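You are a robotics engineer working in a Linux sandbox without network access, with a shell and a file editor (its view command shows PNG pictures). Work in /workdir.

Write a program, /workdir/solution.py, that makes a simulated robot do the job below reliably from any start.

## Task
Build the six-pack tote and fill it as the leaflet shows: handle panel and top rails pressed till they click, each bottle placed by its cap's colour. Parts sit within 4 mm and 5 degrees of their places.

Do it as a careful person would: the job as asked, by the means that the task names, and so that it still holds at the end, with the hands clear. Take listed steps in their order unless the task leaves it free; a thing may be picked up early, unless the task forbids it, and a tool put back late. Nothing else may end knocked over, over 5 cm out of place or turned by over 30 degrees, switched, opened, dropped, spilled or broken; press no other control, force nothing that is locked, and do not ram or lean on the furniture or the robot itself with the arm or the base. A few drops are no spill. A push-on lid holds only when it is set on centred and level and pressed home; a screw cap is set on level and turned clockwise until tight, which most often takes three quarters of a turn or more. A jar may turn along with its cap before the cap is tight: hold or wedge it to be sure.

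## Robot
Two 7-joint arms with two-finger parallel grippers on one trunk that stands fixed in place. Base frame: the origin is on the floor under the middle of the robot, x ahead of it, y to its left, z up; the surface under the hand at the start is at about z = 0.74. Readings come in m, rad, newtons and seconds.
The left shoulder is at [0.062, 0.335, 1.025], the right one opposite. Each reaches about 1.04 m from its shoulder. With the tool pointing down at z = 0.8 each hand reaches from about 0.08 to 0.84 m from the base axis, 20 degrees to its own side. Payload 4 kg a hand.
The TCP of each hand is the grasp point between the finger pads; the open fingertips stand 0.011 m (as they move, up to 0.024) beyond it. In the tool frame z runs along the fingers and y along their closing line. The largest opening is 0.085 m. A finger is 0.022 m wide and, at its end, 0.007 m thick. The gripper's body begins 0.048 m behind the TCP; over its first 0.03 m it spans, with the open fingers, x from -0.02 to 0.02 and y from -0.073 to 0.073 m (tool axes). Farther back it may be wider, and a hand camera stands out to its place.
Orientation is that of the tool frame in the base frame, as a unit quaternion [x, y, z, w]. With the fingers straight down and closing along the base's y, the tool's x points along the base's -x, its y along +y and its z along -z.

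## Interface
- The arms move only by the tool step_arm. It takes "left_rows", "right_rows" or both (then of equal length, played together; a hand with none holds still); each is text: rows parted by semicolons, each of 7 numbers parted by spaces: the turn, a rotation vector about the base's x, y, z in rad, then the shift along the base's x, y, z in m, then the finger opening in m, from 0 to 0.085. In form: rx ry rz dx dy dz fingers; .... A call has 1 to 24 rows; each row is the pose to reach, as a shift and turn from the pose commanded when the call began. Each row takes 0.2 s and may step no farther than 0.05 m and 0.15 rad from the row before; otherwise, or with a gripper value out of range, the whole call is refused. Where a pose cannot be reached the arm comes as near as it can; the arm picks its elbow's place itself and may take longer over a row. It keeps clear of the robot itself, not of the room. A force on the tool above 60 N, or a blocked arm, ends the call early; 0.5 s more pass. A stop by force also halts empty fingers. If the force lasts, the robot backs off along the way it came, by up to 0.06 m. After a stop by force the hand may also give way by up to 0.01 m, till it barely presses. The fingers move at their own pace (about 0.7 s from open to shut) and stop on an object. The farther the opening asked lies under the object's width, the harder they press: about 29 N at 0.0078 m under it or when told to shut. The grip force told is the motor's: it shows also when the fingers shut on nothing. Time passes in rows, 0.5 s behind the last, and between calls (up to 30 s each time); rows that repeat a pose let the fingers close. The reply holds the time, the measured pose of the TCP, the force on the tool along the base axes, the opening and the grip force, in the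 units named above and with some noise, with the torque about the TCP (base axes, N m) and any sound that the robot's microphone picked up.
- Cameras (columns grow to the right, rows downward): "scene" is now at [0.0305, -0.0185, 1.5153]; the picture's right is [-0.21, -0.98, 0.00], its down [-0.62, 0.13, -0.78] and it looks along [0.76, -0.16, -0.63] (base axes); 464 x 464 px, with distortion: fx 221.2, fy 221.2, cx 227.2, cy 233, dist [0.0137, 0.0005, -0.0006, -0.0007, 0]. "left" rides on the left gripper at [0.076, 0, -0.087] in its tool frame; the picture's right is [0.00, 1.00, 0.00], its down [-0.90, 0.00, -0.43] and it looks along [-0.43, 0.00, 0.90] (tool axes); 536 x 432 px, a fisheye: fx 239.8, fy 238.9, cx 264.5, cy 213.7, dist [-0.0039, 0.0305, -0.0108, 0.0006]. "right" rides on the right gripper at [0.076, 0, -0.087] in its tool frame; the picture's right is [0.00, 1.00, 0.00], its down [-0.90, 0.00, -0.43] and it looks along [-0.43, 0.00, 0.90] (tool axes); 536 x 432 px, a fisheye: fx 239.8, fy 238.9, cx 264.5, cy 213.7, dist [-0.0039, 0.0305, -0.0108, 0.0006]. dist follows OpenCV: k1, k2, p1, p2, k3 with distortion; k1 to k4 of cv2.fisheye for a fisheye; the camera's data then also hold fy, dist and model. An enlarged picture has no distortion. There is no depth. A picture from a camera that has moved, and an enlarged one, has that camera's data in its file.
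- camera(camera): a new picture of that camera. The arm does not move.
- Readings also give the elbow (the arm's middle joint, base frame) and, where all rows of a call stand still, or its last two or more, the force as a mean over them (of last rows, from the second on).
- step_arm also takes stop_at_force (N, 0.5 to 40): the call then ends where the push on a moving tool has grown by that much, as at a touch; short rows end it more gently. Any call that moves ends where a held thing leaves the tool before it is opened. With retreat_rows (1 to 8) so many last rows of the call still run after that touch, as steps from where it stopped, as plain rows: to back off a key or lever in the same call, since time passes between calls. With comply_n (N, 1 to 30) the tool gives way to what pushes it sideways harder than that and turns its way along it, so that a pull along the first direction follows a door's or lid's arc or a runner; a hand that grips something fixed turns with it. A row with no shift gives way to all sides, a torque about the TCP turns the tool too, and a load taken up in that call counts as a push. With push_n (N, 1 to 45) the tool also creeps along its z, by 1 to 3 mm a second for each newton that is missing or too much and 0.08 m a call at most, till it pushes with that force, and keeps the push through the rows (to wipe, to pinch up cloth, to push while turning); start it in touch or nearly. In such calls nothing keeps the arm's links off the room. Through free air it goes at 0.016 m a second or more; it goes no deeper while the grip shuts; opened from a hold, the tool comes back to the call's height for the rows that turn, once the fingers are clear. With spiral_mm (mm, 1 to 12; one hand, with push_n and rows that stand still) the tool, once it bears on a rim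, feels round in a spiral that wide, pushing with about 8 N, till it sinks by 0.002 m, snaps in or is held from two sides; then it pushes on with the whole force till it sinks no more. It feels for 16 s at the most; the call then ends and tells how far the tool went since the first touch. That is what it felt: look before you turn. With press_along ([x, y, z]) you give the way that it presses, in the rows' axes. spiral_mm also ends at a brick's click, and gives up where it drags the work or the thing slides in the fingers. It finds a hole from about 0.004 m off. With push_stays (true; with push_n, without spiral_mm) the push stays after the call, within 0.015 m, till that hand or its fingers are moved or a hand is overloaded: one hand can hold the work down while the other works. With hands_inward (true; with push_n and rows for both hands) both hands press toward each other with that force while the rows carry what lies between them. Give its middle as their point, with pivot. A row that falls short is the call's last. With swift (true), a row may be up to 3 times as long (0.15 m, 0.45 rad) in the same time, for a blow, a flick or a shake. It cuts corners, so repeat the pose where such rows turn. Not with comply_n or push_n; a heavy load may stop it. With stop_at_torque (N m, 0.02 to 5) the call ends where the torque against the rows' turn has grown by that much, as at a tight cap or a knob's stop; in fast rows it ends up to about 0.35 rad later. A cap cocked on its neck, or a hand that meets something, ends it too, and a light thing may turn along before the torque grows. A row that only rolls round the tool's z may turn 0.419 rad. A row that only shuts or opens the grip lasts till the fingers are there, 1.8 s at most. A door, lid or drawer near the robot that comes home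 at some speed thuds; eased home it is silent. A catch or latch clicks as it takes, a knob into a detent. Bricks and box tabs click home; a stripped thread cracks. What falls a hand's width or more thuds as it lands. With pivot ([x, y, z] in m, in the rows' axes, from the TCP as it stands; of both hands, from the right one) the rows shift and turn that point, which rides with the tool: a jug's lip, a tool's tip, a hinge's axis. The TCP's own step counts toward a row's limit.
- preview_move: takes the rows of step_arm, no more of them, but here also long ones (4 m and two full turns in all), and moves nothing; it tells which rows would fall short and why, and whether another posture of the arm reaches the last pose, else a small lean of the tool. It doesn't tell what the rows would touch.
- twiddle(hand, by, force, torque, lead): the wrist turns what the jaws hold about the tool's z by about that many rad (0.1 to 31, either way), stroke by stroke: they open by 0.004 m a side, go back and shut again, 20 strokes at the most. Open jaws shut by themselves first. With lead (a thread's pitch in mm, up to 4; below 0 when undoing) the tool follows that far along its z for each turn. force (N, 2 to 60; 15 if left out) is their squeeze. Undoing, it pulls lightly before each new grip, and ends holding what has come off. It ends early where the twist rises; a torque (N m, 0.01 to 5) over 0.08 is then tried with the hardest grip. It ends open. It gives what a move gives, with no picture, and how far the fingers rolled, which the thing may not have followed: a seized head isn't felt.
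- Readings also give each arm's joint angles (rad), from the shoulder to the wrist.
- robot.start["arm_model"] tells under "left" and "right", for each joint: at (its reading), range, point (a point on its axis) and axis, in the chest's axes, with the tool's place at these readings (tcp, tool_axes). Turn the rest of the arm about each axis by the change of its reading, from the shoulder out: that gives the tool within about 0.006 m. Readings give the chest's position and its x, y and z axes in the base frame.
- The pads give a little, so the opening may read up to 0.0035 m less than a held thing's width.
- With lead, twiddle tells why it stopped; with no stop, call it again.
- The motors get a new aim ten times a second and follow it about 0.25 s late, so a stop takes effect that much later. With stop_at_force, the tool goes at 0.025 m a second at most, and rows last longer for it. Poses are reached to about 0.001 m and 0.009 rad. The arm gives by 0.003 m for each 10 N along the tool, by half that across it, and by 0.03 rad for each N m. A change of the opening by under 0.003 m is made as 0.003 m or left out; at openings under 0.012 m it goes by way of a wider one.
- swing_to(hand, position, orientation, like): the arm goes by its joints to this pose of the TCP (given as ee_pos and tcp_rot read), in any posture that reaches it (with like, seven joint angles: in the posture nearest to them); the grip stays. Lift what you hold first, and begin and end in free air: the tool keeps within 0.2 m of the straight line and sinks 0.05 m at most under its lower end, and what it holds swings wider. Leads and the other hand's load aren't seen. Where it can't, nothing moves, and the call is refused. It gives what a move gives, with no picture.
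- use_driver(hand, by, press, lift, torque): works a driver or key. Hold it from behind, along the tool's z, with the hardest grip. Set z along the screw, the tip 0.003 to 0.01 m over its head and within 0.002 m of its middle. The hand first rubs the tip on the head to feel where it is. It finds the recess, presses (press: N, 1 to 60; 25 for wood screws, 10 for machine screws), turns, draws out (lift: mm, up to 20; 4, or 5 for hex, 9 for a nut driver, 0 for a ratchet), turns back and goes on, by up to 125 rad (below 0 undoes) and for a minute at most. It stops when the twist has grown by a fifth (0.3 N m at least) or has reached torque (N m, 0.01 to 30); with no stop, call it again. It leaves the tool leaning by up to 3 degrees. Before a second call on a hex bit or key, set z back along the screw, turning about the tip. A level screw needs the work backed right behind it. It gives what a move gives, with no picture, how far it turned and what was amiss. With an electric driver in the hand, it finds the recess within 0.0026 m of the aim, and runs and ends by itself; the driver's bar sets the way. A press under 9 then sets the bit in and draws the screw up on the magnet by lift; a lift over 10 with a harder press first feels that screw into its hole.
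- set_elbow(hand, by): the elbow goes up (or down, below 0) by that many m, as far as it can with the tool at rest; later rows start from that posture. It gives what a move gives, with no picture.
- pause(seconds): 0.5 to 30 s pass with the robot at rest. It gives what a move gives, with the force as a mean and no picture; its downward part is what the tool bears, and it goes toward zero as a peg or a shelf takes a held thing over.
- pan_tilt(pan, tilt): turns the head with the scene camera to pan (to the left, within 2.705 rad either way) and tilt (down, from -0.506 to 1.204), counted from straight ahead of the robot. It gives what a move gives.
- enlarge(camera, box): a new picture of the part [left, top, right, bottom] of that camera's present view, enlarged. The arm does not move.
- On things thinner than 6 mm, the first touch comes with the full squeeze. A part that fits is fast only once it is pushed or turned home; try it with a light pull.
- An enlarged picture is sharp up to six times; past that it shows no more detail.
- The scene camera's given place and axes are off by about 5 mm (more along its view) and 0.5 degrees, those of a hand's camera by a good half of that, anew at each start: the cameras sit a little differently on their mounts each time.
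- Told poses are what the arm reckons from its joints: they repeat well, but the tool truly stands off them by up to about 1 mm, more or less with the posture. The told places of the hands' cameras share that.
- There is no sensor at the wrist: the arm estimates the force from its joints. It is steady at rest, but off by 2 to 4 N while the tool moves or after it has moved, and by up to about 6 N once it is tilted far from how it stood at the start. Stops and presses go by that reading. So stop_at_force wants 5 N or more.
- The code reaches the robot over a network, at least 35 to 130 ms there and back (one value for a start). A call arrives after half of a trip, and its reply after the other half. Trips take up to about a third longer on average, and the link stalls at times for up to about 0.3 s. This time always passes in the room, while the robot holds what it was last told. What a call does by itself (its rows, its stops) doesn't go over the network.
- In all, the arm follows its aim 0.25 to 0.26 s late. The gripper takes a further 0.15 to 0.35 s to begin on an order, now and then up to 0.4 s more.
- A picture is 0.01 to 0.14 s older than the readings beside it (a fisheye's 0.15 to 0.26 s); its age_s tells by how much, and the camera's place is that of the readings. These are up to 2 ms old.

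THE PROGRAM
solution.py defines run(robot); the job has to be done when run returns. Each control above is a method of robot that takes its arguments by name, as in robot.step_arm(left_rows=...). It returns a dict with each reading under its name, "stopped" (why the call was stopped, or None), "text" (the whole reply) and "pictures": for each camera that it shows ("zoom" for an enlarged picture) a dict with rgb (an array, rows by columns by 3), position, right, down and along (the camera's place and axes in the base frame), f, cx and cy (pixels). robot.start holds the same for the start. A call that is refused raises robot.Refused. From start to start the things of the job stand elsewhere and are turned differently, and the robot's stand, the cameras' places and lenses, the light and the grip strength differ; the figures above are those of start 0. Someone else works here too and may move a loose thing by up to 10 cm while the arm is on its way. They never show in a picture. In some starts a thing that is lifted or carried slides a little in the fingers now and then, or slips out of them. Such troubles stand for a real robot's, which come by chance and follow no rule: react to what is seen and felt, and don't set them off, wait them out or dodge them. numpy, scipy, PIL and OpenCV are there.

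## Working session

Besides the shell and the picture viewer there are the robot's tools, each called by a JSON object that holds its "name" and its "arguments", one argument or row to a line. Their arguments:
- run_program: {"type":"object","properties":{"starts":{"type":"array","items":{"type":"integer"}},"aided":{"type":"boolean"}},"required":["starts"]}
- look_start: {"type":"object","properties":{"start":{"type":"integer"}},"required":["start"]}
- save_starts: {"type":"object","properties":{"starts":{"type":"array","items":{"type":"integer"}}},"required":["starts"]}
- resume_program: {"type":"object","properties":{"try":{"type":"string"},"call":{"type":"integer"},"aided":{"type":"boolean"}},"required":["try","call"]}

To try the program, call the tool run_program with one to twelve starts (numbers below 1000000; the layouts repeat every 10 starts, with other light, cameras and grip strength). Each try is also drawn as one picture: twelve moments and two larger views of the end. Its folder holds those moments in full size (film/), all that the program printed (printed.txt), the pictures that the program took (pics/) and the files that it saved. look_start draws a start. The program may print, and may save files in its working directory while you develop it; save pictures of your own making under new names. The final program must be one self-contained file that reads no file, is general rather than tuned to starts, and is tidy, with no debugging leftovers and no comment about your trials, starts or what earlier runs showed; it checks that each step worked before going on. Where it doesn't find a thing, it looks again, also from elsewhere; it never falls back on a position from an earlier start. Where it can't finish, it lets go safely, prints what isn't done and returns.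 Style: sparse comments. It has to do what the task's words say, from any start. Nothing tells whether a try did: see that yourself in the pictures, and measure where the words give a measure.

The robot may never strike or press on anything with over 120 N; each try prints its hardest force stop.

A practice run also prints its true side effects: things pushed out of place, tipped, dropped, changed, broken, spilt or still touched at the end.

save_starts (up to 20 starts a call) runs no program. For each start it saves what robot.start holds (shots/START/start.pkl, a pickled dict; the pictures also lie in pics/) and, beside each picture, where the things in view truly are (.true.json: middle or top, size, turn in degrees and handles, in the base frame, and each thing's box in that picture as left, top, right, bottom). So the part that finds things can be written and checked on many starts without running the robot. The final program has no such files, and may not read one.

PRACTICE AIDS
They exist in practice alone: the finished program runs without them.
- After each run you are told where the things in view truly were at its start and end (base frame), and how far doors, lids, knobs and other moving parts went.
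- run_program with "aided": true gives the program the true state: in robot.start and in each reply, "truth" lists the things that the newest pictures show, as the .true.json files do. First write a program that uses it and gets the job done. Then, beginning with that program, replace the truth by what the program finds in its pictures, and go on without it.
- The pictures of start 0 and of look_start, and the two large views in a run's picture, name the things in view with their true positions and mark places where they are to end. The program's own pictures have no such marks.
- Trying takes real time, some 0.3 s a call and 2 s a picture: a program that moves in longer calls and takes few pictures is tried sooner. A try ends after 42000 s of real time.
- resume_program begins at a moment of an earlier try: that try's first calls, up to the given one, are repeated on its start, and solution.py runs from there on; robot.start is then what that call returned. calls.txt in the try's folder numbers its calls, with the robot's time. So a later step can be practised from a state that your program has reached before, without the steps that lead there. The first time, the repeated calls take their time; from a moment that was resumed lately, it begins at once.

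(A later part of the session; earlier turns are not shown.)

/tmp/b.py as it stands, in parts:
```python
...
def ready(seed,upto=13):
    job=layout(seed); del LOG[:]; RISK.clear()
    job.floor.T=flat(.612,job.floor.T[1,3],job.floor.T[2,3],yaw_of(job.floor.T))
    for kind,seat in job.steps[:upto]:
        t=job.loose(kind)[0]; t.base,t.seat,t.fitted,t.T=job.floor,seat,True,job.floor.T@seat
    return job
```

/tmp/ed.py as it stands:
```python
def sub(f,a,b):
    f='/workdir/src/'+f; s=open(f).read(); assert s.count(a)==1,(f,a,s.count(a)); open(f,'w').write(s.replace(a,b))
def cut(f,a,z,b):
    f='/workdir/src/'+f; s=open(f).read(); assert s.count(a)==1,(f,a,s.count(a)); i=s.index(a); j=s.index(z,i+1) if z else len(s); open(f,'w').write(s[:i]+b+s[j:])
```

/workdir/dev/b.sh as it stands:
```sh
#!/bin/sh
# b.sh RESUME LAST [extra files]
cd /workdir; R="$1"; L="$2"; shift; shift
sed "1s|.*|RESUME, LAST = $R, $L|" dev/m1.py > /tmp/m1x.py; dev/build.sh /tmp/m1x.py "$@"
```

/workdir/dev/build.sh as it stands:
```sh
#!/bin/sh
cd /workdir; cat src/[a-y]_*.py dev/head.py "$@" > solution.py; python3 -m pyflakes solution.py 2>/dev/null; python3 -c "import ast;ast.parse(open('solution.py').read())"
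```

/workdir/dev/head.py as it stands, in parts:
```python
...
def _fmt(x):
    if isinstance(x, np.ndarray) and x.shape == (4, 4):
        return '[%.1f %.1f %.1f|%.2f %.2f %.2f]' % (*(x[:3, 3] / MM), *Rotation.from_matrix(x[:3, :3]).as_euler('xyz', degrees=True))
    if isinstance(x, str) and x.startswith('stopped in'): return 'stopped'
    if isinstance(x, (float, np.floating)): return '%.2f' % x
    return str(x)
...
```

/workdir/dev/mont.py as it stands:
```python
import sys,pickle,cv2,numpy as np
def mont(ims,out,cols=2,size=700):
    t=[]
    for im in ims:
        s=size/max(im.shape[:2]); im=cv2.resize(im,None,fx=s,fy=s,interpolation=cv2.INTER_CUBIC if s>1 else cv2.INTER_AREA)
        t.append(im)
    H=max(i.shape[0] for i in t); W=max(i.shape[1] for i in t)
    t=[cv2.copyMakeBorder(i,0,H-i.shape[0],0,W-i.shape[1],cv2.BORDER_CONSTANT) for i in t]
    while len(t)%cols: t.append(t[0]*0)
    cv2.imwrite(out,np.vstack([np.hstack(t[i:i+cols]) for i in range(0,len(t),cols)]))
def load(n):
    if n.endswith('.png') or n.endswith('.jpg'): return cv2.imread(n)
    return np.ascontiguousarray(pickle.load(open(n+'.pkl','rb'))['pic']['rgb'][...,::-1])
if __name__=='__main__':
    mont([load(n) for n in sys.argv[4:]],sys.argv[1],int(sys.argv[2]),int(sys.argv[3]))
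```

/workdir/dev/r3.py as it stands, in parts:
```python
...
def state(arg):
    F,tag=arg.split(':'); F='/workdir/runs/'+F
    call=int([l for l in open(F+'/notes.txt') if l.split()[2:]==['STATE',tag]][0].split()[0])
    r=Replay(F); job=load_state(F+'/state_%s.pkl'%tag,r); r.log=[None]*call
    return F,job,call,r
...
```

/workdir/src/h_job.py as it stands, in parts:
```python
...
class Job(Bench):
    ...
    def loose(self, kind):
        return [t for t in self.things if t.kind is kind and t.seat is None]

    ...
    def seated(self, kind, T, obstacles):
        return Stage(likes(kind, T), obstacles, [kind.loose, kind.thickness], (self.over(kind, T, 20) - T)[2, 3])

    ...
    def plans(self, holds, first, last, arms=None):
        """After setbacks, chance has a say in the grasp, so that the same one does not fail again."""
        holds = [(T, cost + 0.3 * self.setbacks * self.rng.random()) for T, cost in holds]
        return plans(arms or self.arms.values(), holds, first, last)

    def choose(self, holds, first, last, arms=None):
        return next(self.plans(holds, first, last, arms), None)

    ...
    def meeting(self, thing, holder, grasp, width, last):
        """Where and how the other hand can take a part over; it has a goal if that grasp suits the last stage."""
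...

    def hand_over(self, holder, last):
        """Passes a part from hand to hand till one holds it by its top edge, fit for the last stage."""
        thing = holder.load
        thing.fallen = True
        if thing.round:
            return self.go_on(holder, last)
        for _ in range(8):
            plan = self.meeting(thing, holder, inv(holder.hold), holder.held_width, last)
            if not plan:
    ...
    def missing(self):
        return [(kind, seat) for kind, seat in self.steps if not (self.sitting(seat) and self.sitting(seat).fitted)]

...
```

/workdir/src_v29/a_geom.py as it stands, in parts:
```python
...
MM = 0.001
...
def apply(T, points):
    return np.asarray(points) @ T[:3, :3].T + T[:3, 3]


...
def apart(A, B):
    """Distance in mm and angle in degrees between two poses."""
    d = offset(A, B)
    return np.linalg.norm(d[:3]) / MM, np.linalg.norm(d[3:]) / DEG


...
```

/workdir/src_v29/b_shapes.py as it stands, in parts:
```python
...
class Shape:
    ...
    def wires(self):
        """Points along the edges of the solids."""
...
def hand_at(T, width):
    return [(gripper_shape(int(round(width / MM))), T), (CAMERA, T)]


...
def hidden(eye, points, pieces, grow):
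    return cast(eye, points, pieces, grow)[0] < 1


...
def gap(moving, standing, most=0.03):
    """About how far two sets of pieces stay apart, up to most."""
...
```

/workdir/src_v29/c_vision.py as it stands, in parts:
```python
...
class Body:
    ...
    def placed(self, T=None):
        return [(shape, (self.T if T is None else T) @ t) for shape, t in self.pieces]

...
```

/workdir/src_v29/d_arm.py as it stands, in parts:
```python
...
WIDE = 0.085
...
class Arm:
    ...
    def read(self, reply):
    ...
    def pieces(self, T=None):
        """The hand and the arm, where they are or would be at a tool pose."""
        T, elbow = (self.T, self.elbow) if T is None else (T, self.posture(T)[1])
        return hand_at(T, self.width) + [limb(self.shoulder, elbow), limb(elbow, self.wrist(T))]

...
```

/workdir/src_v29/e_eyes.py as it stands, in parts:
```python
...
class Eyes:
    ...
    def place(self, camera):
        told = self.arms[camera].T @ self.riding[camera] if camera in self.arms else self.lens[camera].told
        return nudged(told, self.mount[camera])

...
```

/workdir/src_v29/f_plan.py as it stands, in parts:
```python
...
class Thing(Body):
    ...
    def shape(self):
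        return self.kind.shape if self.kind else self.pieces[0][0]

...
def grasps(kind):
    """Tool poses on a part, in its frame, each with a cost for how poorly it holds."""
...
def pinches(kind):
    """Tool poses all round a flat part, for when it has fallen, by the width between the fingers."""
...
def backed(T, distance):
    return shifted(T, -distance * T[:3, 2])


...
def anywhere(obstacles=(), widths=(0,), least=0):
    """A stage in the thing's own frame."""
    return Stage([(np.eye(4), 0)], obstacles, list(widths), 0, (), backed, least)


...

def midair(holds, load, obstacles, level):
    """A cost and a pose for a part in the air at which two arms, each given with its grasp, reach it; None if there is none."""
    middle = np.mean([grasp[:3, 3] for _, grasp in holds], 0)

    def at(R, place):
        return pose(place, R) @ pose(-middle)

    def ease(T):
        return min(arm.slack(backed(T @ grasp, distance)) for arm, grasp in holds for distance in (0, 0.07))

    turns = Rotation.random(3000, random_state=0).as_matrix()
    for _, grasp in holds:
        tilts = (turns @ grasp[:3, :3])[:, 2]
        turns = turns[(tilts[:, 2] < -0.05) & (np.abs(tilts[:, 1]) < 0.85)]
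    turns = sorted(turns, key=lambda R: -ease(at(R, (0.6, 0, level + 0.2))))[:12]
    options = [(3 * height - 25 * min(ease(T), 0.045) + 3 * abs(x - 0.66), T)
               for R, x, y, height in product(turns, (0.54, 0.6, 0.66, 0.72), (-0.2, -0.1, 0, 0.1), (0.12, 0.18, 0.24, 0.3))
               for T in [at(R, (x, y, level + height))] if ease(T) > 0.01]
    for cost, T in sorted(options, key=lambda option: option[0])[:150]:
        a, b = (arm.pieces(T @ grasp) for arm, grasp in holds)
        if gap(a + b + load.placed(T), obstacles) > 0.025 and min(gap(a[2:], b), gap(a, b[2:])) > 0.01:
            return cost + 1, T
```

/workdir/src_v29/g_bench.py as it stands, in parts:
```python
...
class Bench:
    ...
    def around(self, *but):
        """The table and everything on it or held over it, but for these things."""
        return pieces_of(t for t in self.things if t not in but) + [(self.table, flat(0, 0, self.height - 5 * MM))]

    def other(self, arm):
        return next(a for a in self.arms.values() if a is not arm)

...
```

View /workdir/runs/033_start116/film.png

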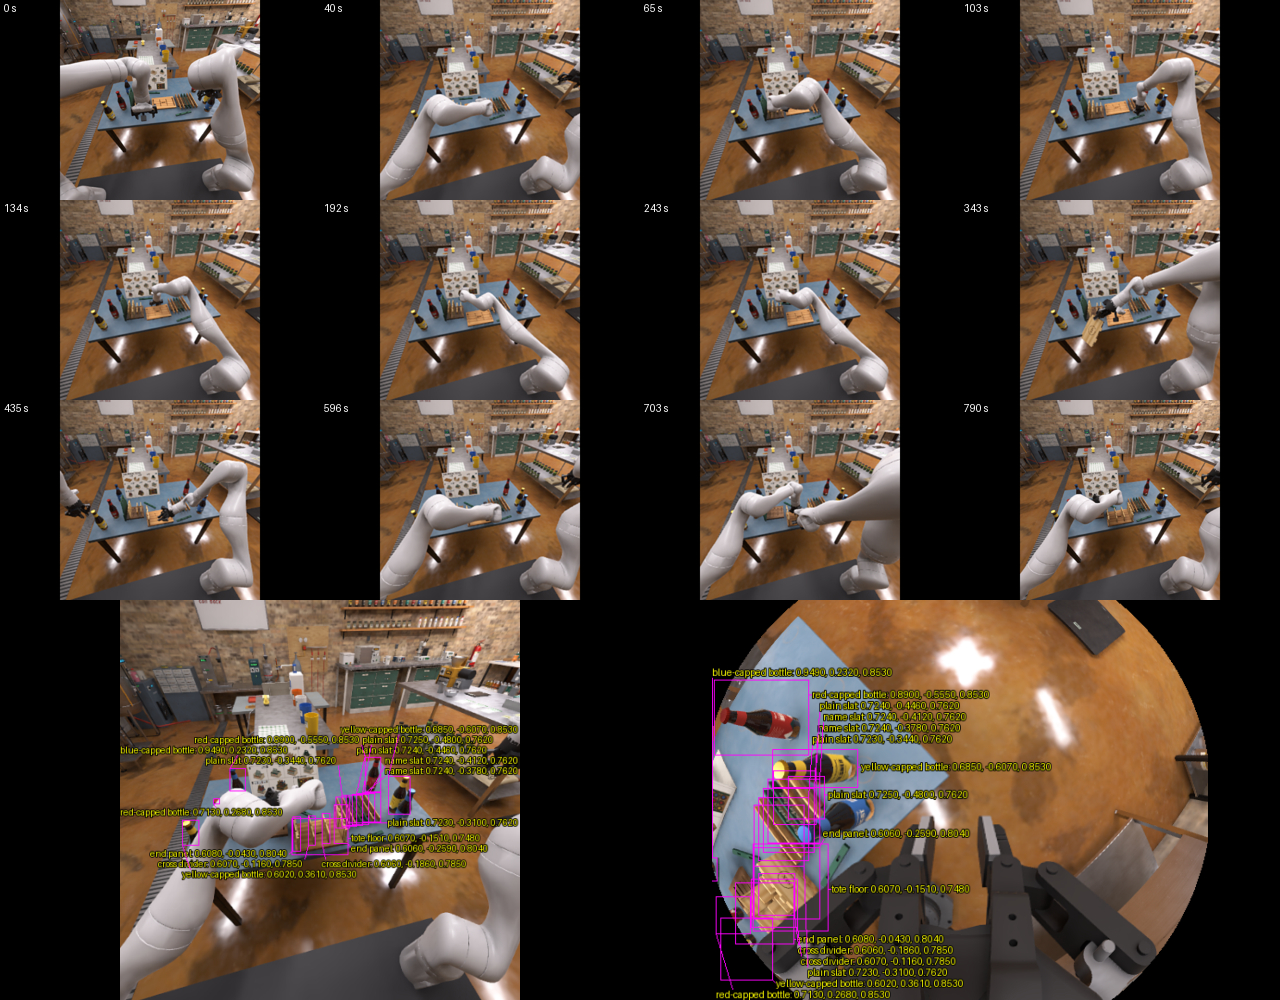

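```bash
cd /workdir; cat dev/r3.py; sed -n '/FORCED 4/,$p' runs/033_start116/notes.txt | cut -c1-200 | head -40; echo; awk '$1>=86 && $1<=135' runs/033_start116/notes.txt | cut -c1-200; echo; awk '$1>=1488 && $1<=1530' runs/033_start115/notes.txt | cut -c1-200; grep -n "def match" -A32 src/g_bench.py
```

```text
# r3.py RUN_startS:lK ... : replays the first look after a loss, shows clues
exec(open('/workdir/dev/top.py').read())
import sys,re
def state(arg):
    F,tag=arg.split(':'); F='/workdir/runs/'+F
    call=int([l for l in open(F+'/notes.txt') if l.split()[2:]==['STATE',tag]][0].split()[0])
    r=Replay(F); job=load_state(F+'/state_%s.pkl'%tag,r); r.log=[None]*call
    return F,job,call,r
if __name__=='__main__' and len(sys.argv)>1 and sys.argv[0].endswith('r3.py'):
    ims=[]
    for arg in sys.argv[1:]:
        F,job,call,r=state(arg); thing=job.lost[-1]
        pics=[i+1 for i in range(call,call+14) if r.all[i][2]['pictures']]
        vs=views_at(F,job,pics); print([(c,v.camera) for c,v in zip(pics,vs)])
        ov=[v for v in vs if v.camera=='scene'][2 if len(job.family(job.floor))>0 else 0]
        c=Clues(ov,thing.shape.colour,job.around(),*thing.trace)
        box=apply(thing.T,thing.shape.hull)
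        ims+=[crop(thing.trace[0],box,40,400),crop(ov,box,40,400)]
        ov.picture=dict(ov.picture,rgb=(np.clip(c.votes*127+128,0,255)/1.3*ov.white.mean()).astype(np.uint8)[...,None].repeat(3,2)); ims.append(crop(ov,box,40,400))
    mont(ims,'/tmp/m.png',3,330)
 450  728 FORCED 4
 450  728 options [ 2.14 -0.39  2.29 -0.66  0.09  0.26]
 450  728 PICK left -0.27 8.00 [625.1 169.5 864.0|-179.94 -20.00 -3.01]
 456  751 approach handle panel 0.88 0.98 [-0.51  0.05 -0.02  0.03  0.03  0.04]
 459  756 took 8.10 39.00 [-0.05 -0.48  0.35 -0.05 -0.27  0.05]
 460  757 MEET left -0.43 [753.5 102.1 836.1|63.46 27.33 -37.43] [643.8 67.4 923.1|-123.69 17.39 -55.90] [676.2 -67.4 916.7|-116.54 27.33 -37.43] True
 467  768 marks [ -3. -17.] 0
 467  768 marks [ -2.  -5.  -5.  -8. -16.] 0
 467  768 match handle panel 0.37 28 [717.0 21.1 873.1|63.96 27.11 -38.41]
 467  768 marks [ 1.  1.  1.  0. -0.] 28
 467  768 match handle panel 1.00 2 [603.0 190.3 937.1|116.54 -27.21 142.31]
 467  768 STATE e4
 467  768 AGAIN the handle panel is not seen in the hand
 467  768 MEET left 0.02 [816.3 99.9 834.3|63.46 27.33 -37.43] [706.7 65.3 921.3|-123.69 17.39 -55.90] [733.3 -65.3 918.5|-116.54 27.33 -37.43] True
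 471  776 marks [ -2. -17.] 0
 471  776 marks [ -2.  -4.  -7. -12. -15.] 0
 471  776 match handle panel 0.39 29 [780.0 19.3 871.4|63.21 27.13 -38.14]
 471  776 marks [ 1.  1.  1.  1. -0.] 28
 471  776 match handle panel 0.90 2 [666.0 187.3 935.6|116.76 -27.21 142.09]
 471  776 STATE e5
 471  776 AGAIN the handle panel is not seen in the hand
 471  776 MEET left -0.09 [805.0 108.6 841.6|63.46 27.33 -37.43] [695.4 73.9 928.6|-123.69 17.39 -55.90] [744.6 -73.9 911.2|-116.54 27.33 -37.43] True
 475  783 marks [ -1. -17.] 0
 475  783 marks [ -1.  -7. -13. -14. -14.] 0
 475  783 match handle panel 0.41 30 [770.1 28.3 877.8|63.11 26.79 -38.50]
 475  783 marks [1. 1. 1. 1. 1.] 28
 475  783 match handle panel 1.00 2 [655.2 196.9 941.7|116.59 -27.28 142.28]
 475  783 STATE e6
 475  783 AGAIN the handle panel is not seen in the hand
 475  783 MEET left -0.07 [810.6 104.3 837.9|63.46 27.33 -37.43] [701.0 69.6 925.0|-123.69 17.39 -55.90] [739.0 -69.6 914.8|-116.54 27.33 -37.43] True
 479  790 marks [ -2. -17.] 0
 479  790 marks [ -2.  -7. -13. -14. -15.] 0
 479  790 match handle panel 0.37 28 [774.5 24.2 874.3|63.20 27.33 -38.19]
 479  790 marks [1. 1. 1. 1. 1.] 28
 479  790 match handle panel 1.00 2 [660.6 192.2 938.5|116.71 -27.26 142.19]
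 479  790 STATE e7
 479  790 AGAIN the handle panel is not seen in the hand
 479  790 Traceback (most recent call last):
  File "solution.py", line 2867, in run
    try: main(rec)

  86  145 work place [606.1 -151.3 755.9|-0.02 0.02 -0.35]
  94  157 approach top rail 0.00 0.00 [ 0.    0.98 -0.   -0.   -0.   -0.13]
  97  164 STATE e1
  97  164 AGAIN the top rail was not where it had been
  98  164 work place [606.1 -151.3 755.9|-0.02 0.02 -0.35]
 105  174 approach top rail 0.00 0.00 [ 0.    0.75 -0.   -0.   -0.   -0.16]
 108  181 STATE e2
 108  181 AGAIN the top rail was not where it had been
 109  181 work place [606.1 -151.3 755.9|-0.02 0.02 -0.35]
 116  192 approach top rail 0.00 0.00 [ 0.    1.13 -0.   -0.   -0.   -0.15]
 119  199 STATE e3
 119  199 AGAIN the top rail was not where it had been
 120  199 work place [606.1 -151.3 755.9|-0.02 0.02 -0.35]
 127  208 approach top rail 1.00 1.00 [ 0.    0.07 -0.   -0.    0.    0.15]
 135  225 pushed top rail True [939.5 -58.6 758.2|-179.99 -56.01 -5.62] [851.3 -56.2 739.9|0.00 0.00 84.24] [857.4 -55.2 740.0|-0.00 -0.00 83.80]

1488 2436 sight 0.82 1469 1.00 219 [-0.1   0.14 -0.04  0.    0.03  0.04] [-0.   -0.14 -0.37 -0.88 -0.07 -0.06]
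1488 2436 CHECK plain slat [ 0.46 -0.4  -1.1  -1.41  0.14 -0.2 ]
1488 2436 STATE 11
1493 2447 PLAN top rail right 1.32 [799.0 -237.1 767.9|-180.00 -14.00 39.01] [599.6 -249.8 879.9|180.00 -13.78 -0.08]
1497 2453 approach top rail 0.98 0.98 [ 0.01 -0.01 -0.01 -0.    0.   -0.13]
1500 2458 no grip None 0.00
1502 2462 STATE e8
1502 2462 AGAIN the fingers did not close on the top rail
1504 2466 PLAN top rail right 1.41 [786.6 -247.1 767.9|180.00 -14.00 38.88] [583.6 -249.8 879.9|180.00 -13.78 -0.08]
1510 2475 approach top rail 0.03 0.03 [ 0. -0. -0.  0. -0. -0.]
1516 2482 STATE e9
1516 2482 AGAIN the top rail was not where it had been
1517 2482 PLAN top rail right 1.88 [545.4 96.6 766.0|180.00 -0.01 84.91] [583.6 -249.8 878.0|180.00 0.22 -0.08]
1523 2493 approach top rail 0.98 0.98 [ 0.37 -1.23 -0.11 -0.    0.   -0.02]
1526 2498 took 18.00 37.80 [-0.31  1.07  0.23  0.25  0.07 -0.17]
189:    def match(self, thing, views, guesses, least=25):
190-        """Fits a part from several guesses of its pose and takes the best; tells what share of its edges is found."""
191-        def best_of(poses):
192-            bodies = [Body(thing.placed(inv(middle)), T, ANYHOW * (1, 1, 1, 1, 1, 0.001 if thing.round else 1)) for T in poses]
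193-            marks = [merit(fit(views, [body], self.around(thing), (10, 3, 1.2))[0]) for body in bodies]
194-            note("marks", np.sort(np.round(marks))[::-1][:5], np.argmax(marks))
195-            return next(body for body, mark in zip(bodies, marks) if mark >= max(marks) - 0.04 * abs(max(marks)))
196-
197-        middle = pose(thing.shape.ball[0])
198-        best = best_of([T @ middle for T in guesses])
199-        if best.support < 0.85 and not thing.round:
200-            best = best_of(lengthwise(best.T))
201-        note("match", thing.name, best.support, best.seen, best.T)
202-        if best.support > 0.55 and best.seen > least:
203-            thing.T = best.T @ inv(middle)
204-            return best.support
205-        return 0
206-
207-    def settle(self, thing, views):
208-        """Takes a part that is found nearly flat on a level top to lie exactly on it."""
209-        T = levelled(thing.T, thing.shape.ball[0])
210-        points = apply(T, (thing.shape.skin[0] - thing.shape.ball[0]) * (0.9, 0, 0.85) + thing.shape.ball[0])
211-        depths = Relief(self.around(thing), self.height).rise(points[:, None]) + thing.shape.hull[:, 1].max()
212-        if abs(thing.T[2, 1]) > 0.998 and abs(depths.max()) < 4 * MM and np.median(depths) > depths.max() - MM and not thing.round:
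213-            thing.T = raised(T, depths.max())
214-            self.measure([thing], views, spread(2, 0.2, 2, 0.1, 1, 0.1), (2, 1.2))
215-
216-    def read_name(self, slat, views):
217-        """Turns the pose of a name slat over if its lettering, whose small letters lie below the middle, is upside down."""
218-        upright = 0
219-        for view in views:
220-            eye = apply(inv(slat.T), view.T[:3, 3])
221-            rows = apply(slat.T, np.array([[(x, 3 * np.sign(eye[1]), 16 + side * z) for x in range(-60, 61, 2) for z in (4.5, 6)]
```

```bash
cd /workdir; ls runs/033_start116/pics | tail -8; python3 dev/mont.py /tmp/m.png 2 600 $(ls runs/033_start116/pics/*.png | tail -4)
```

```text
522_zoom.json
522_zoom.png
523_left.json
523_left.png
527_zoom.json
527_zoom.png
528_left.json
528_left.png
```

View /tmp/m.png

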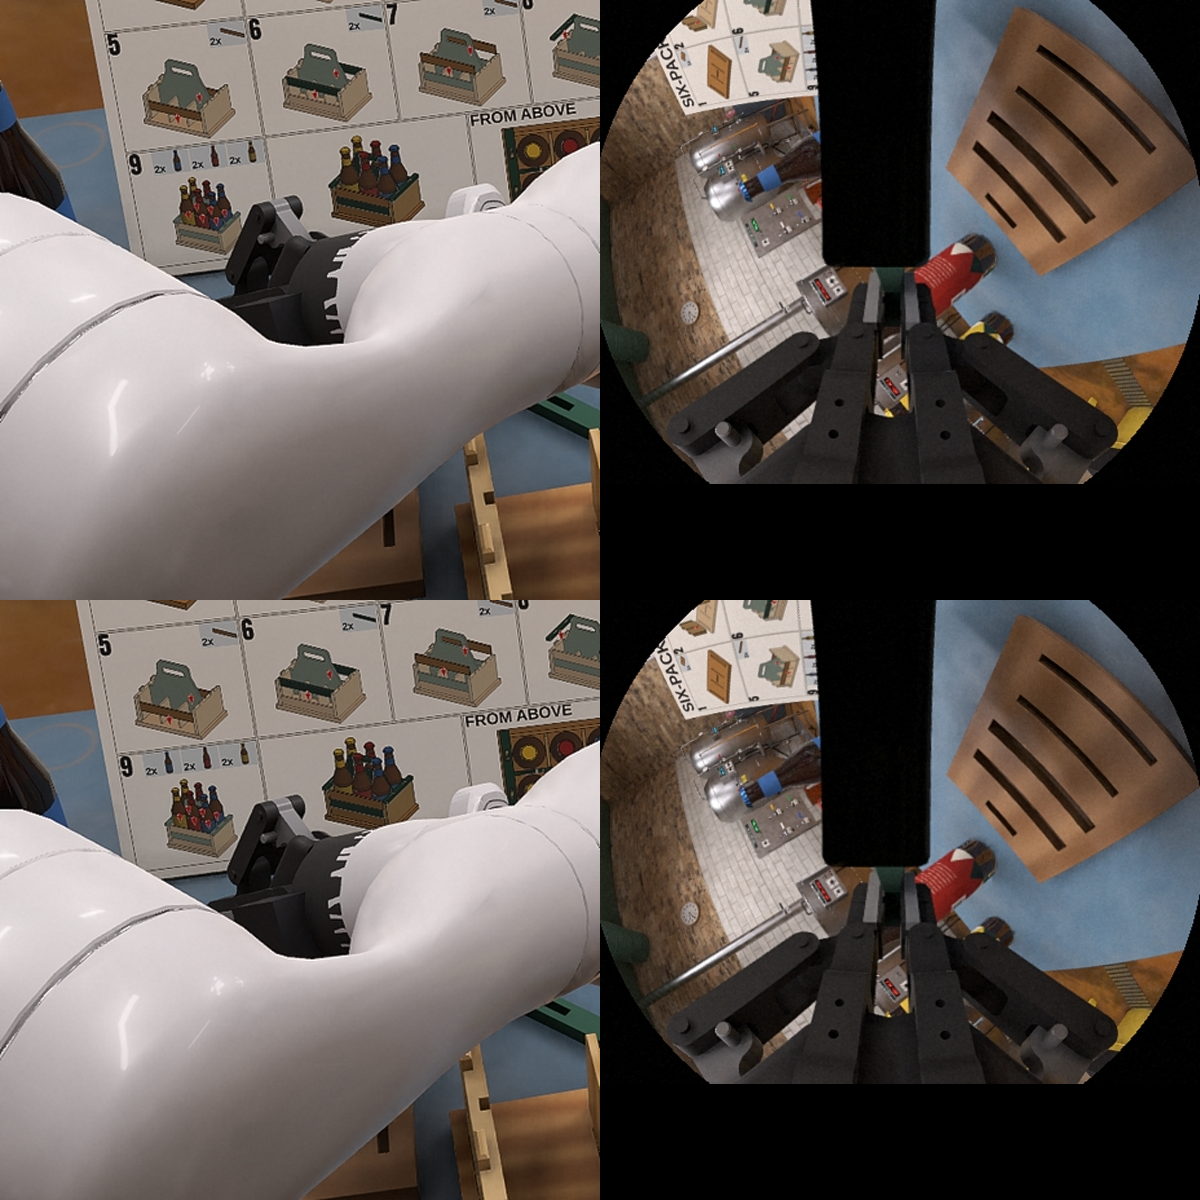

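```bash
cd /workdir; sed -n 1,188p src/g_bench.py
```

```text
# ---------------------------------------------------------------- knowing where things are

ON_TABLE = spread(5, 5, 0.5, 0.1, 0.1, 3)
IN_RACK = spread(3, 0.7, 0.4, 0.6, 0.2, 0.4)
ANYHOW = spread(5, 5, 5, 4, 4, 4)
CAMERA_DOUBT = spread(0.6, 0.6, 0.8, 0.12, 0.12, 0.12)


def merit(body):
    """How well a fit explains the pictures."""
    return body.seen * (body.support - 0.45)


def lengthwise(T):
    """Guesses along a part, as its long edges match also where it is off that way."""
    return [T @ pose((x * MM, 0, 0)) for x in (0, -8, 8, -16, 16, -24, 24)]


class Bench:
    def __init__(self, robot):
        self.robot = robot
        self.arms = {name: Arm(robot, name) for name in HANDS}
        self.eyes = Eyes(robot, self.arms)
        self.things, self.lost, self.height = [], [], 0.74
        self.rng = np.random.default_rng(0)

    def family(self, thing):
        root = thing.base or thing
        return [root] + [t for t in self.things if t.base is root]

    def around(self, *but):
        """The table and everything on it or held over it, but for these things."""
        return pieces_of(t for t in self.things if t not in but) + [(self.table, flat(0, 0, self.height - 5 * MM))]

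    def other(self, arm):
        return next(a for a in self.arms.values() if a is not arm)

    def on_table(self, points, margin):
        return np.array([cv2.pointPolygonTest(self.rim, (float(p[0]), float(p[1])), True) > margin for p in points])

    def travel(self, arm, goal, speed=0.04):
        other = self.other(arm)
        if arm.swivel(goal) and not arm.load and not arm.swivel(arm.aim):
            self.park(other)
            self.park(arm)
            arm.swing(pose((*goal[:2, 3], self.height + 0.34), goal[:3, :3]), OUTWARD)
        stops = route(arm, goal, self.around(arm.load) + other.pieces())
        if not stops and not other.resting:
            self.travel(other, other.rest)
            stops = route(arm, goal, self.around(arm.load) + other.pieces())
        if not stops:
            raise Trouble(f"the {arm.name} arm has no free way")
        for stop in stops:
            stopped = arm.move(stop, speed=speed)
            if not stopped and not arm.arrived:
                note("missed", arm.name, apart(arm.T, stop), stop, arm.q)
                stopped = arm.send([stop] * 3)
            if stopped or not arm.arrived:
                arm.aim = arm.T
                raise Trouble(f"the {arm.name} arm did not arrive: {stopped}")
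            arm.raise_elbow()

    def park(self, arm):
        if not arm.resting:
            try:
                self.travel(arm, arm.rest)
            except Trouble:
                self.withdraw(arm)
        if arm.wound:
            arm.swing(arm.rest)

    def withdraw(self, arm):
        """Lifts a hand that has no straight way back well over everything, and swings it to rest."""
        arm.move(shifted(arm.aim, 0.03 * UP), speed=0.01, stop_at_force=10)
        for _ in range(8):
            if arm.T[2, 3] < self.height + 0.36:
                arm.move(shifted(arm.aim, (-0.01 * (arm.T[0, 3] > 0.6), 0, 0.05)), speed=0.02, stop_at_force=10)
        arm.swing(arm.rest)

    def park_free(self):
        for arm in self.arms.values():
            if not arm.load:
                self.park(arm)

    def peer(self, arm, point, heading, lean, distance):
        """Points a hand's camera at a place, from as near to this direction as the arm has room for."""
        T = backed(pose(point, pointing(heading, lean)), distance)
        while arm.posture(T)[0] > LONGEST - 0.02:
            T = shifted(T, -0.01 * unit((arm.wrist(T) - arm.shoulder) * (1, 1, 0)))
        while gap(hand_at(T, WIDE), self.around(), 0.04) < 0.035:
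            T = shifted(T, (-0.005, 0, 0.01))
        self.travel(arm, T)

    def find_table(self):
        view = self.eyes.look("scene")
        places = grid(np.array([0.8, 0]), 0.96, 0.012)
        points = np.c_[places, np.full(len(places), self.height)][np.abs(places[:, 0] - 0.8) < 0.5]
        self.eyes.balance(view, points)
        pixels = view.project(points)
        rgb = view.colours(pixels)
        blue = (view.likeness(rgb, "table") > 0.5) & (rgb[:, 0] < 230) & view.inside(pixels)
        mask = cv2.morphologyEx(blue.reshape(-1, 161).astype(np.uint8), cv2.MORPH_OPEN, np.ones((3, 3)))
        count, labels, stats, _ = cv2.connectedComponentsWithStats(cv2.dilate(mask, np.ones((5, 5))))
        if count < 2:
            raise Trouble("the table is not in view")
        top = points[(labels * mask).ravel() == 1 + stats[1:, cv2.CC_STAT_AREA].argmax()]
        self.rim = cv2.boxPoints(cv2.minAreaRect(top[:, :2].astype(np.float32)))
        self.table = Shape("table").solid([(*corner / MM, z) for corner in self.rim for z in (-40, 0)])
        self.top = points[self.on_table(points, 0.01)]

    def overview(self):
        corners = apply(flat(0, 0, self.height), self.table.hull)
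        return self.eyes.look("scene", np.vstack([corners, corners + 0.15 * UP]))

    def seek(self, things, view, places, others):
        """Searches a view for things that move as one; tells how well they match."""
        body = Body(LEAFLET_FOOT, things[0].T) if things[0].pieces is LEAFLET else together(things)
        period = 1 if things[0].round else 360 if len(things) > 1 else 84 if body.pieces is LEAFLET_FOOT else 180
        yaws = yaw_of(body.T) + np.arange(-period / 2, period / 2, 6) + (period == 1) / 2
        match = search(body, view, places, yaws, others)
        put(things, body.T)
        return match

    def measure(self, things, views, doubt=ON_TABLE, reach=(6, 2, 1.2)):
        """Fits things that move as one; tells what share of their edges is found."""
        def fitted(T, view_doubt=None):
            body = Body(together(things).pieces, T, doubt * (1, 1, 1, 1, 1, 0.001) if things[0].round else doubt)
            return fit(views, [body], self.around(*things), reach, view_doubt if len(views) > 1 else None)[0]

        body = fitted(things[0].T, CAMERA_DOUBT)
        if body.support < 0.85 and things[0].kind and not things[0].round and not things[0].fallen:
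            other = max(map(fitted, lengthwise(things[0].T)), key=merit)
            if other.support > body.support + 0.1 and merit(other) > merit(body):
                note("LENGTHWISE", things[0].name, body.support, other.support, offset(things[0].T, other.T) / spread(1, 1, 1, 1, 1, 1))
                body = fitted(other.T, CAMERA_DOUBT)
        if body.support > 0.4:
            put(things, body.T)
        return body.support * (body.seen > 15)

    def locate(self, thing):
        """Finds a thing afresh with the scene camera, near where it last was."""
        things = self.family(thing)
        corners = together(things).corners()
        view = self.eyes.look("scene", corners, 0.04)
        before = things[0].T
        best = self.measure(things, [view], reach=(12, 4, 1.5)), things[0].T
        if best[0] < 0.75:
            places = grid(before[:3, 3], 0.132, 0.012)
            view = self.eyes.look("scene", corners, 0.14)
            if self.seek(things, view, places[self.on_table(places, 0)], self.around(*things)[:-1]) > 0.3:
                support = self.measure(things, [self.eyes.look("scene", together(things).corners(), 0.02)])
                best = max(best, (support, things[0].T), key=lambda pair: pair[0])
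        if best[0] < 0.8:
            note("located", things[0].name, best[0], best[1])
        put(things, best[1] if best[0] > 0.55 else before)
        return best[0] > 0.55

    def viewpoints(self):
        """Views of the table: from the head, then from each free hand."""
        yield self.overview()
        x, y, z = self.top.mean(0)
        for arm in self.arms.values():
            for aside, heading in ((0.4, 0), (0.1, -30)) if not arm.load else ():
                self.travel(arm, pose((x - 0.18, y + aside * arm.side, z + 0.4), pointing(heading * arm.side, 45)))
                yield self.eyes.look(arm.name)
            self.park_free()

    def hunt(self, things):
        """Searches the whole table for things that move as one."""
        before = things[0].T
        for view in self.viewpoints():
            if self.seek(things, view, self.taken(view), self.around(*things)[:-1]) > 0.3:
                if self.measure(things, [self.eyes.look(view.camera, together(things).corners(), 0.03)], reach=(12, 4, 1.5)) > 0.6:
                    note("hunted", things[0].name, view.camera, things[0].T)
                    return True
        put(things, before)
        return False

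    def taken(self, view):
        """The places on the table where a view shows something else than its top."""
        pixels = view.project(self.top)
        return self.top[(view.likeness(view.colours(pixels), "table") < 0.5) & view.inside(pixels), :2]

    def find(self, thing):
        self.park_free()
        if not (self.locate(thing) or self.hunt(self.family(thing))):
            raise Trouble(f"the {thing.name} is not to be seen")
```

```bash
cd /workdir; cat > /tmp/pp.py <<'E'
exec(open('/workdir/dev/r3.py').read().split("if __name__")[0])
import time
for tag in ('e2','e3','e7'):
    F,job,call,r=state('033_start115:'+tag); job.setbacks=0
    holder=job.holder; thing=holder.load; kind,seat=job.missing()[0]
    last=job.seated(kind,job.floor.T@seat,job.around(thing))
    grasp=inv(holder.hold); print(tag,holder.name,_fmt(grasp),_fmt(seat))
    for arm in job.arms.values():
        ps=list(islice(plans([arm],grasps(kind),anywhere(),last),300)); print(' finals',arm.name,len(ps),[('%.1f'%p.cost,_fmt(p.grasp)) for p in ps[:3]])
    width=holder.held_width+.012
    beside=anywhere(hand_at(grasp,width)+hand_at(backed(grasp,.04),width),[kind.wide+.006,kind.thickness],4*MM)
    ps=list(islice(plans([job.other(holder)],grasps(kind),beside,last),60)); print(' beside',len(ps),[_fmt(p.grasp) for p in ps[:3]])
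    t=time.time()
    for p in ps[:3]:
        print('  midair',midair([(holder,grasp),(p.arm,p.grasp)],thing,job.around(thing),job.height) is not None,time.time()-t)
E
python3 /tmp/pp.py; sed -n '/def meeting/,/def go_on/p' src/h_job.py | head -5; grep -n "def place" -A12 src/e_eyes.py
```

```text
e2 right [-98.2 -0.0 32.6|-179.96 -20.30 179.88] [71.0 0.0 0.0|0.00 0.00 90.00]
 finals left 0 []
 finals right 112 [('0.5', '[0.0 0.0 38.0|180.00 0.00 0.00]'), ('0.5', '[0.0 0.0 38.0|180.00 0.00 180.00]'), ('0.6', '[0.0 0.0 39.2|180.00 -7.00 0.00]')]
 beside 0 []
e3 right [-4.5 0.0 -3.1|1.17 20.14 0.79] [71.0 0.0 0.0|0.00 0.00 90.00]
 finals left 0 []
 finals right 112 [('0.5', '[0.0 0.0 38.0|180.00 0.00 0.00]'), ('0.5', '[0.0 0.0 38.0|180.00 0.00 180.00]'), ('0.6', '[0.0 0.0 39.2|180.00 -7.00 0.00]')]
 beside 0 []
e7 right [-0.4 0.3 -0.9|0.09 0.06 -179.92] [71.0 0.0 0.0|0.00 0.00 90.00]
 finals left 0 []
 finals right 112 [('0.5', '[0.0 0.0 38.0|180.00 0.00 0.00]'), ('0.5', '[0.0 0.0 38.0|180.00 0.00 180.00]'), ('0.6', '[0.0 0.0 39.2|180.00 -7.00 0.00]')]
 beside 0 []
    def meeting(self, thing, holder, grasp, width, last):
        """Where and how the other hand can take a part over; it has a goal if that grasp suits the last stage."""
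        taker, kind, width = self.other(holder), thing.kind, min(width + 0.012, WIDE)
        beside = anywhere(hand_at(grasp, width) + hand_at(backed(grasp, 0.04), width), [kind.wide + 0.006, kind.thickness], 4 * MM)
        for holds, stage in ((grasps(kind), last), (pinches(kind)[kind.thickness], anywhere())):
11:    def place(self, camera):
12-        told = self.arms[camera].T @ self.riding[camera] if camera in self.arms else self.lens[camera].told
13-        return nudged(told, self.mount[camera])
14-
15-    def look(self, camera, points=None, margin=0.01):
16-        """A new picture, enlarged round the points if there are any."""
17-        lens, box = self.lens[camera], None
18-        if points is not None:
19-            local = apply(inv(self.place(camera)), points)
20-            pixels = lens.pixels(local)
21-            pixels = pixels[lens.inside(pixels, -20)]
22-            if len(pixels) > 1:
23-                rim = margin * lens.f[0] / np.median(np.linalg.norm(local, axis=1))
```

```bash
cd /workdir; cat > /tmp/chain.py <<'E'
exec(open('/tmp/b.py').read())
import time
rng=np.random.default_rng(int(sys.argv[1])); out=[]; t0=time.time()
for upto in (0,1,2,4,5,6,9,11,12):
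    job=ready(131+upto,upto); kind,seat=job.steps[upto]; thing=job.loose(kind)[0]; thing.base=None; thing.fallen=True
    last=job.seated(kind,job.floor.T@seat,job.around(thing)); row=[]
    eye=job.eyes.place('scene')[:3,3]
    for trial in range(4):
        ws=list(pinches(kind)); w=ws[rng.integers(len(ws))] if trial%2 else kind.thickness
        hs=sorted(pinches(kind)[w],key=lambda h:h[1]); hs=hs[:max(len(hs)//2,1)]; g=hs[rng.integers(len(hs))][0]; holder=list(job.arms.values())[rng.integers(2)]
        res='x'; worst=0
        for n in range(1,7):
            p=job.meeting(thing,holder,g,w,last)
            if not p: res='-%d'%n; break
            worst=max(worst,hidden(eye,apply(p.start,thing.shape.wires),holder.pieces(p.start@g),0).mean())
            holder,g,w=p.arm,p.grasp,kind.thickness
            if p.goal is not None: res=str(n); break
        row.append('%s(%d)'%(res,100*worst))
    print(upto,kind.name,' '.join(row),'%.0fs'%(time.time()-t0),flush=True)
E
timeout 560 python3 /tmp/chain.py 0 > /tmp/c0.txt 2>&1 &
sleep 8
cat > /tmp/e2.py <<'E'
exec(open('/tmp/ed.py').read())
f='h_job.py'
cut(f,'''        taker, kind, width = self.other(holder), thing.kind, min(width + 0.012, WIDE)''','''    def hand_over(''','''        def beside(grasp, width, *widths):
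            return anywhere(hand_at(grasp, width) + hand_at(backed(grasp, 0.04), width), widths, 4 * MM)

        taker, kind, eye = self.other(holder), thing.kind, self.eyes.place("scene")[:3, 3]
        first, final = beside(grasp, min(width + 0.012, WIDE), kind.wide + 0.006, kind.thickness), self.choose(grasps(kind), anywhere(), last)
        stages = [(last, 0), (beside(final.grasp, kind.wide + 0.006, kind.wide), 3), (anywhere(), 4)] if final else []
        for stage, extra in stages:
            tried = []
            for plan in islice(self.plans(pinches(kind)[kind.thickness] if extra else grasps(kind), first, stage, [taker]), 60):
                if all(apart(plan.grasp, other)[1] > 12 for other in tried) and len(tried) < 8:
                    tried.append(plan.grasp)
                    found = midair([(holder, grasp), (taker, plan.grasp)], thing, self.around(thing), self.height, eye)
                    if found:
                        return plan._replace(cost=plan.cost + found[0] + extra, start=found[1], goal=None if extra else plan.goal)

''')
f='f_plan.py'
sub(f,'''def midair(holds, load, obstacles, level):
    """A cost and a pose for a part in the air at which two arms, each given with its grasp, reach it; None if there is none."""''','''def midair(holds, load, obstacles, level, eye):
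    """A cost and a pose in the air at which two arms, each given with its grasp, reach a part that the first does not hide; or None."""''')
sub(f,'''        if gap(a + b + load.placed(T), obstacles) > 0.025 and min(gap(a[2:], b), gap(a, b[2:])) > 0.01:
''','''        if (hidden(eye, apply(T, load.shape.wires[::3]), a, 5 * MM).mean() < 0.65
                and gap(a + b + load.placed(T), obstacles) > 0.025 and min(gap(a[2:], b), gap(a, b[2:])) > 0.01):
''')
E
python3 /tmp/e2.py; timeout 550 python3 /tmp/chain.py 0 > /tmp/c1.txt 2>&1; wait; cat /tmp/c0.txt; echo; cat /tmp/c1.txt
```

```text
0 end panel 1(0) 1(22) 1(0) 1(1) 2s
1 end panel 1(0) 1(1) 2(11) 1(1) 4s
2 divider 1(6) 1(40) 1(0) 2(3) 11s
4 handle panel 2(100) 1(13) 1(71) 1(8) 21s
5 plain slat 3(8) x(5) x(7) x(25) 39s
6 plain slat 1(0) 1(0) 1(34) 1(11) 42s
9 plain slat 1(2) 1(10) 1(17) 1(0) 45s
11 top rail 2(22) 1(0) 1(0) 1(29) 51s
12 top rail 2(0) 1(17) 1(10) 1(19) 55s

0 end panel 1(0) 1(22) 1(0) 1(1) 3s
1 end panel 1(0) 1(1) 2(11) 1(1) 5s
2 divider 1(6) 1(33) 1(0) 2(3) 11s
4 handle panel 2(6) 1(13) 1(0) 1(8) 25s
5 plain slat 3(17) 3(19) 2(15) 2(9) 36s
6 plain slat 1(0) 1(0) 1(34) 1(11) 41s
9 plain slat 1(2) 1(10) 1(17) 1(0) 45s
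11 top rail 2(22) 1(0) 1(0) 1(29) 51s
12 top rail 2(22) 1(17) 1(10) 1(19) 56s
```

```bash
cd /workdir; sed -i 's/for upto in (0,1,2,4,5,6,9,11,12):/for upto in range(13):/; s/ready(131+upto,upto)/ready(131+upto+20*int(sys.argv[1]),upto)/' /tmp/chain.py; (python3 /tmp/chain.py 1 > /tmp/c0.txt 2>&1 &  python3 /tmp/chain.py 2 > /tmp/c1.txt 2>&1; wait); paste /tmp/c0.txt /tmp/c1.txt | column -t -s$'\t'; dev/b.sh "['033_start116/state_e4']" 5
```

```text
bash: column: command not found
```

{"name": "resume_program", "arguments": {
  "try": "033_start116",
  "call": 467
}}

```text
start 116: the program ran to its end; ended at 896 s after 77 calls; force stops 0; side effects: none; picture: runs/034_start116/film.png
truly, at the start (base frame, m): tote floor middle [0.733, -0.151, 0.748], turned -90.0 degrees; end panel middle [0.72, 0.088, 0.806], turned -93.0 degrees; cross divider middle [0.716, 0.012, 0.787], turned -3.0 degrees; end panel middle [0.722, 0.126, 0.806], turned -93.0 degrees; cross divider middle [0.718, 0.05, 0.787], turned -3.0 degrees; plain slat middle [0.723, -0.31, 0.762], turned 1.0 degrees; plain slat middle [0.723, -0.344, 0.762], turned 1.0 degrees; name slat middle [0.724, -0.378, 0.762], turned 1.0 degrees; name slat middle [0.724, -0.412, 0.762], turned 1.0 degrees; plain slat middle [0.724, -0.446, 0.762], turned 1.0 degrees; plain slat middle [0.725, -0.48, 0.762], turned 1.0 degrees; yellow-capped bottle middle [0.602, 0.361, 0.853], turned -152.0 degrees; red-capped bottle middle [0.713, 0.268, 0.853], turned 153.0 degrees; blue-capped bottle middle [0.949, 0.232, 0.853], turned -177.0 degrees; yellow-capped bottle middle [0.685, -0.607, 0.853], turned -58.0 degrees; red-capped bottle middle [0.89, -0.555, 0.853], turned 22.0 degrees
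truly, at the end (base frame, m): tote floor middle [0.607, -0.151, 0.748], turned -90.0 degrees; end panel middle [0.608, -0.043, 0.804], turned 90.0 degrees; cross divider middle [0.607, -0.186, 0.785], turned 180.0 degrees; end panel middle [0.606, -0.259, 0.804], turned -90.0 degrees; cross divider middle [0.607, -0.116, 0.785], turned 0.0 degrees; plain slat middle [0.723, -0.31, 0.762], turned 1.0 degrees; plain slat middle [0.723, -0.344, 0.762], turned 1.0 degrees; name slat middle [0.724, -0.378, 0.762], turned 1.0 degrees; name slat middle [0.724, -0.412, 0.762], turned 1.0 degrees; plain slat middle [0.724, -0.446, 0.762], turned 1.0 degrees; plain slat middle [0.725, -0.48, 0.762], turned 1.0 degrees; yellow-capped bottle middle [0.602, 0.361, 0.853], turned -152.0 degrees; red-capped bottle middle [0.713, 0.268, 0.853], turned 153.0 degrees; blue-capped bottle middle [0.949, 0.232, 0.853], turned -177.0 degrees; yellow-capped bottle middle [0.685, -0.607, 0.853], turned -58.0 degrees; red-capped bottle middle [0.89, -0.555, 0.853], turned 22.0 degrees
```

```bash
cd /workdir; paste /tmp/c0.txt /tmp/c1.txt; grep -E "AGAIN|DROP|MOVED|TROUBLE|DONE|RELAY|FORCED|PICK|MEET|pushed|STATE|CHECK|pressed" runs/034_start116/notes.txt | cut -c1-200; dev/b.sh "['033_start115/state_e3']" 6
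```

```text
0 end panel 1(33) 1(20) 1(6) 1(22) 3s	0 end panel 2(0) 1(4) 1(0) 1(1) 7s
1 end panel 1(0) 1(31) 1(0) 1(12) 6s	1 end panel 1(0) 1(16) 1(0) 1(33) 10s
2 divider 1(2) 1(0) 1(16) 1(15) 9s	2 divider 1(7) 1(0) 1(0) 1(5) 13s
3 divider 1(6) 1(13) 1(8) 1(27) 13s	3 divider 1(41) 1(0) 1(43) 1(10) 17s
4 handle panel 1(8) 2(6) 1(7) 1(0) 21s	4 handle panel 1(0) 1(0) 1(14) 1(0) 21s
5 plain slat 2(5) 2(0) 2(11) 2(32) 30s	5 plain slat 2(4) 1(0) 1(5) 1(0) 28s
6 plain slat 1(5) 1(7) 1(0) 2(42) 35s	6 plain slat 1(13) 2(7) 2(8) 1(27) 35s
7 name slat 1(9) 1(7) 2(1) 1(21) 42s	7 name slat 1(0) 1(0) 1(0) 1(2) 40s
8 name slat 1(0) 1(26) 1(0) 1(0) 48s	8 name slat 1(0) 1(9) 1(10) 2(4) 46s
9 plain slat 1(7) 1(0) 2(5) 1(35) 56s	9 plain slat 1(0) 1(0) 1(8) 1(30) 52s
10 plain slat 1(4) 1(1) 1(16) 1(21) 63s	10 plain slat 2(25) 1(57) 2(4) 1(0) 66s
11 top rail 2(14) 1(39) 1(32) 1(7) 67s	11 top rail 1(8) 1(5) 1(22) 1(0) 71s
12 top rail 1(0) 1(50) 1(0) 1(20) 71s	12 top rail 1(7) 1(20) 2(7) 1(36) 75s
   0    0 MEET left -0.25 [712.6 168.3 843.0|32.60 30.41 -53.21] [643.2 166.5 969.3|-151.53 13.39 -64.03] [676.8 33.5 990.5|-147.40 30.41 -53.21] True
  56  864 CHECK handle panel [ 0.38 -0.38  1.4  -0.11 -0.04 -0.04]
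  68  883 CHECK handle panel [ 0.31 -0.55  1.34 -0.17 -0.01 -0.08]
  72  890 pressed [ 0.18  0.21 -0.15] [-1.7 -2.4  9.8] 1
  75  891 CHECK handle panel [-0.21 -0.48  0.15 -0.21  0.06 -0.15]
  75  891 STATE 5
  76  896 DONE
```

{"name": "resume_program", "arguments": {
  "try": "033_start115",
  "call": 712
}}

```text
start 115: the program ran to its end; ended at 1348 s after 91 calls; force stops 0; side effects: none; picture: runs/035_start115/film.png
truly, at the start (base frame, m): tote floor middle [0.712, -0.169, 0.748], turned -91.0 degrees; end panel middle [0.714, 0.12, 0.806], turned -87.0 degrees; cross divider middle [0.718, 0.045, 0.787], turned 3.0 degrees; end panel middle [0.711, 0.158, 0.806], turned -87.0 degrees; cross divider middle [0.716, 0.083, 0.787], turned 3.0 degrees; plain slat middle [0.668, -0.367, 0.762], turned 16.0 degrees; plain slat middle [0.677, -0.399, 0.762], turned 16.0 degrees; name slat middle [0.686, -0.432, 0.762], turned 16.0 degrees; name slat middle [0.695, -0.465, 0.762], turned 16.0 degrees; plain slat middle [0.704, -0.498, 0.762], turned 16.0 degrees; plain slat middle [0.714, -0.53, 0.762], turned 16.0 degrees; yellow-capped bottle middle [0.568, 0.308, 0.853], turned 148.0 degrees; red-capped bottle middle [0.752, 0.312, 0.853], turned 154.0 degrees; blue-capped bottle middle [0.902, 0.304, 0.853], turned -15.0 degrees; yellow-capped bottle middle [0.707, -0.638, 0.853], turned -70.0 degrees; red-capped bottle middle [0.89, -0.6, 0.853], turned -133.0 degrees
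truly, at the end (base frame, m): tote floor middle [0.617, -0.138, 0.748], turned -90.0 degrees; end panel middle [0.617, -0.03, 0.804], turned 90.0 degrees; cross divider middle [0.617, -0.173, 0.785], turned 0.0 degrees; end panel middle [0.616, -0.246, 0.804], turned -90.0 degrees; cross divider middle [0.617, -0.103, 0.785], turned 0.0 degrees; plain slat middle [0.687, -0.138, 0.772], turned -90.0 degrees; plain slat middle [0.677, -0.4, 0.762], turned 15.0 degrees; name slat middle [0.686, -0.432, 0.762], turned 15.0 degrees; name slat middle [0.695, -0.465, 0.762], turned 15.0 degrees; plain slat middle [0.704, -0.498, 0.762], turned 15.0 degrees; plain slat middle [0.713, -0.531, 0.762], turned 15.0 degrees; yellow-capped bottle middle [0.568, 0.308, 0.853], turned 148.0 degrees; red-capped bottle middle [0.752, 0.312, 0.853], turned 154.0 degrees; blue-capped bottle middle [0.902, 0.304, 0.853], turned -15.0 degrees; yellow-capped bottle middle [0.707, -0.638, 0.853], turned -70.0 degrees; red-capped bottle middle [0.89, -0.6, 0.853], turned -133.0 degrees
```

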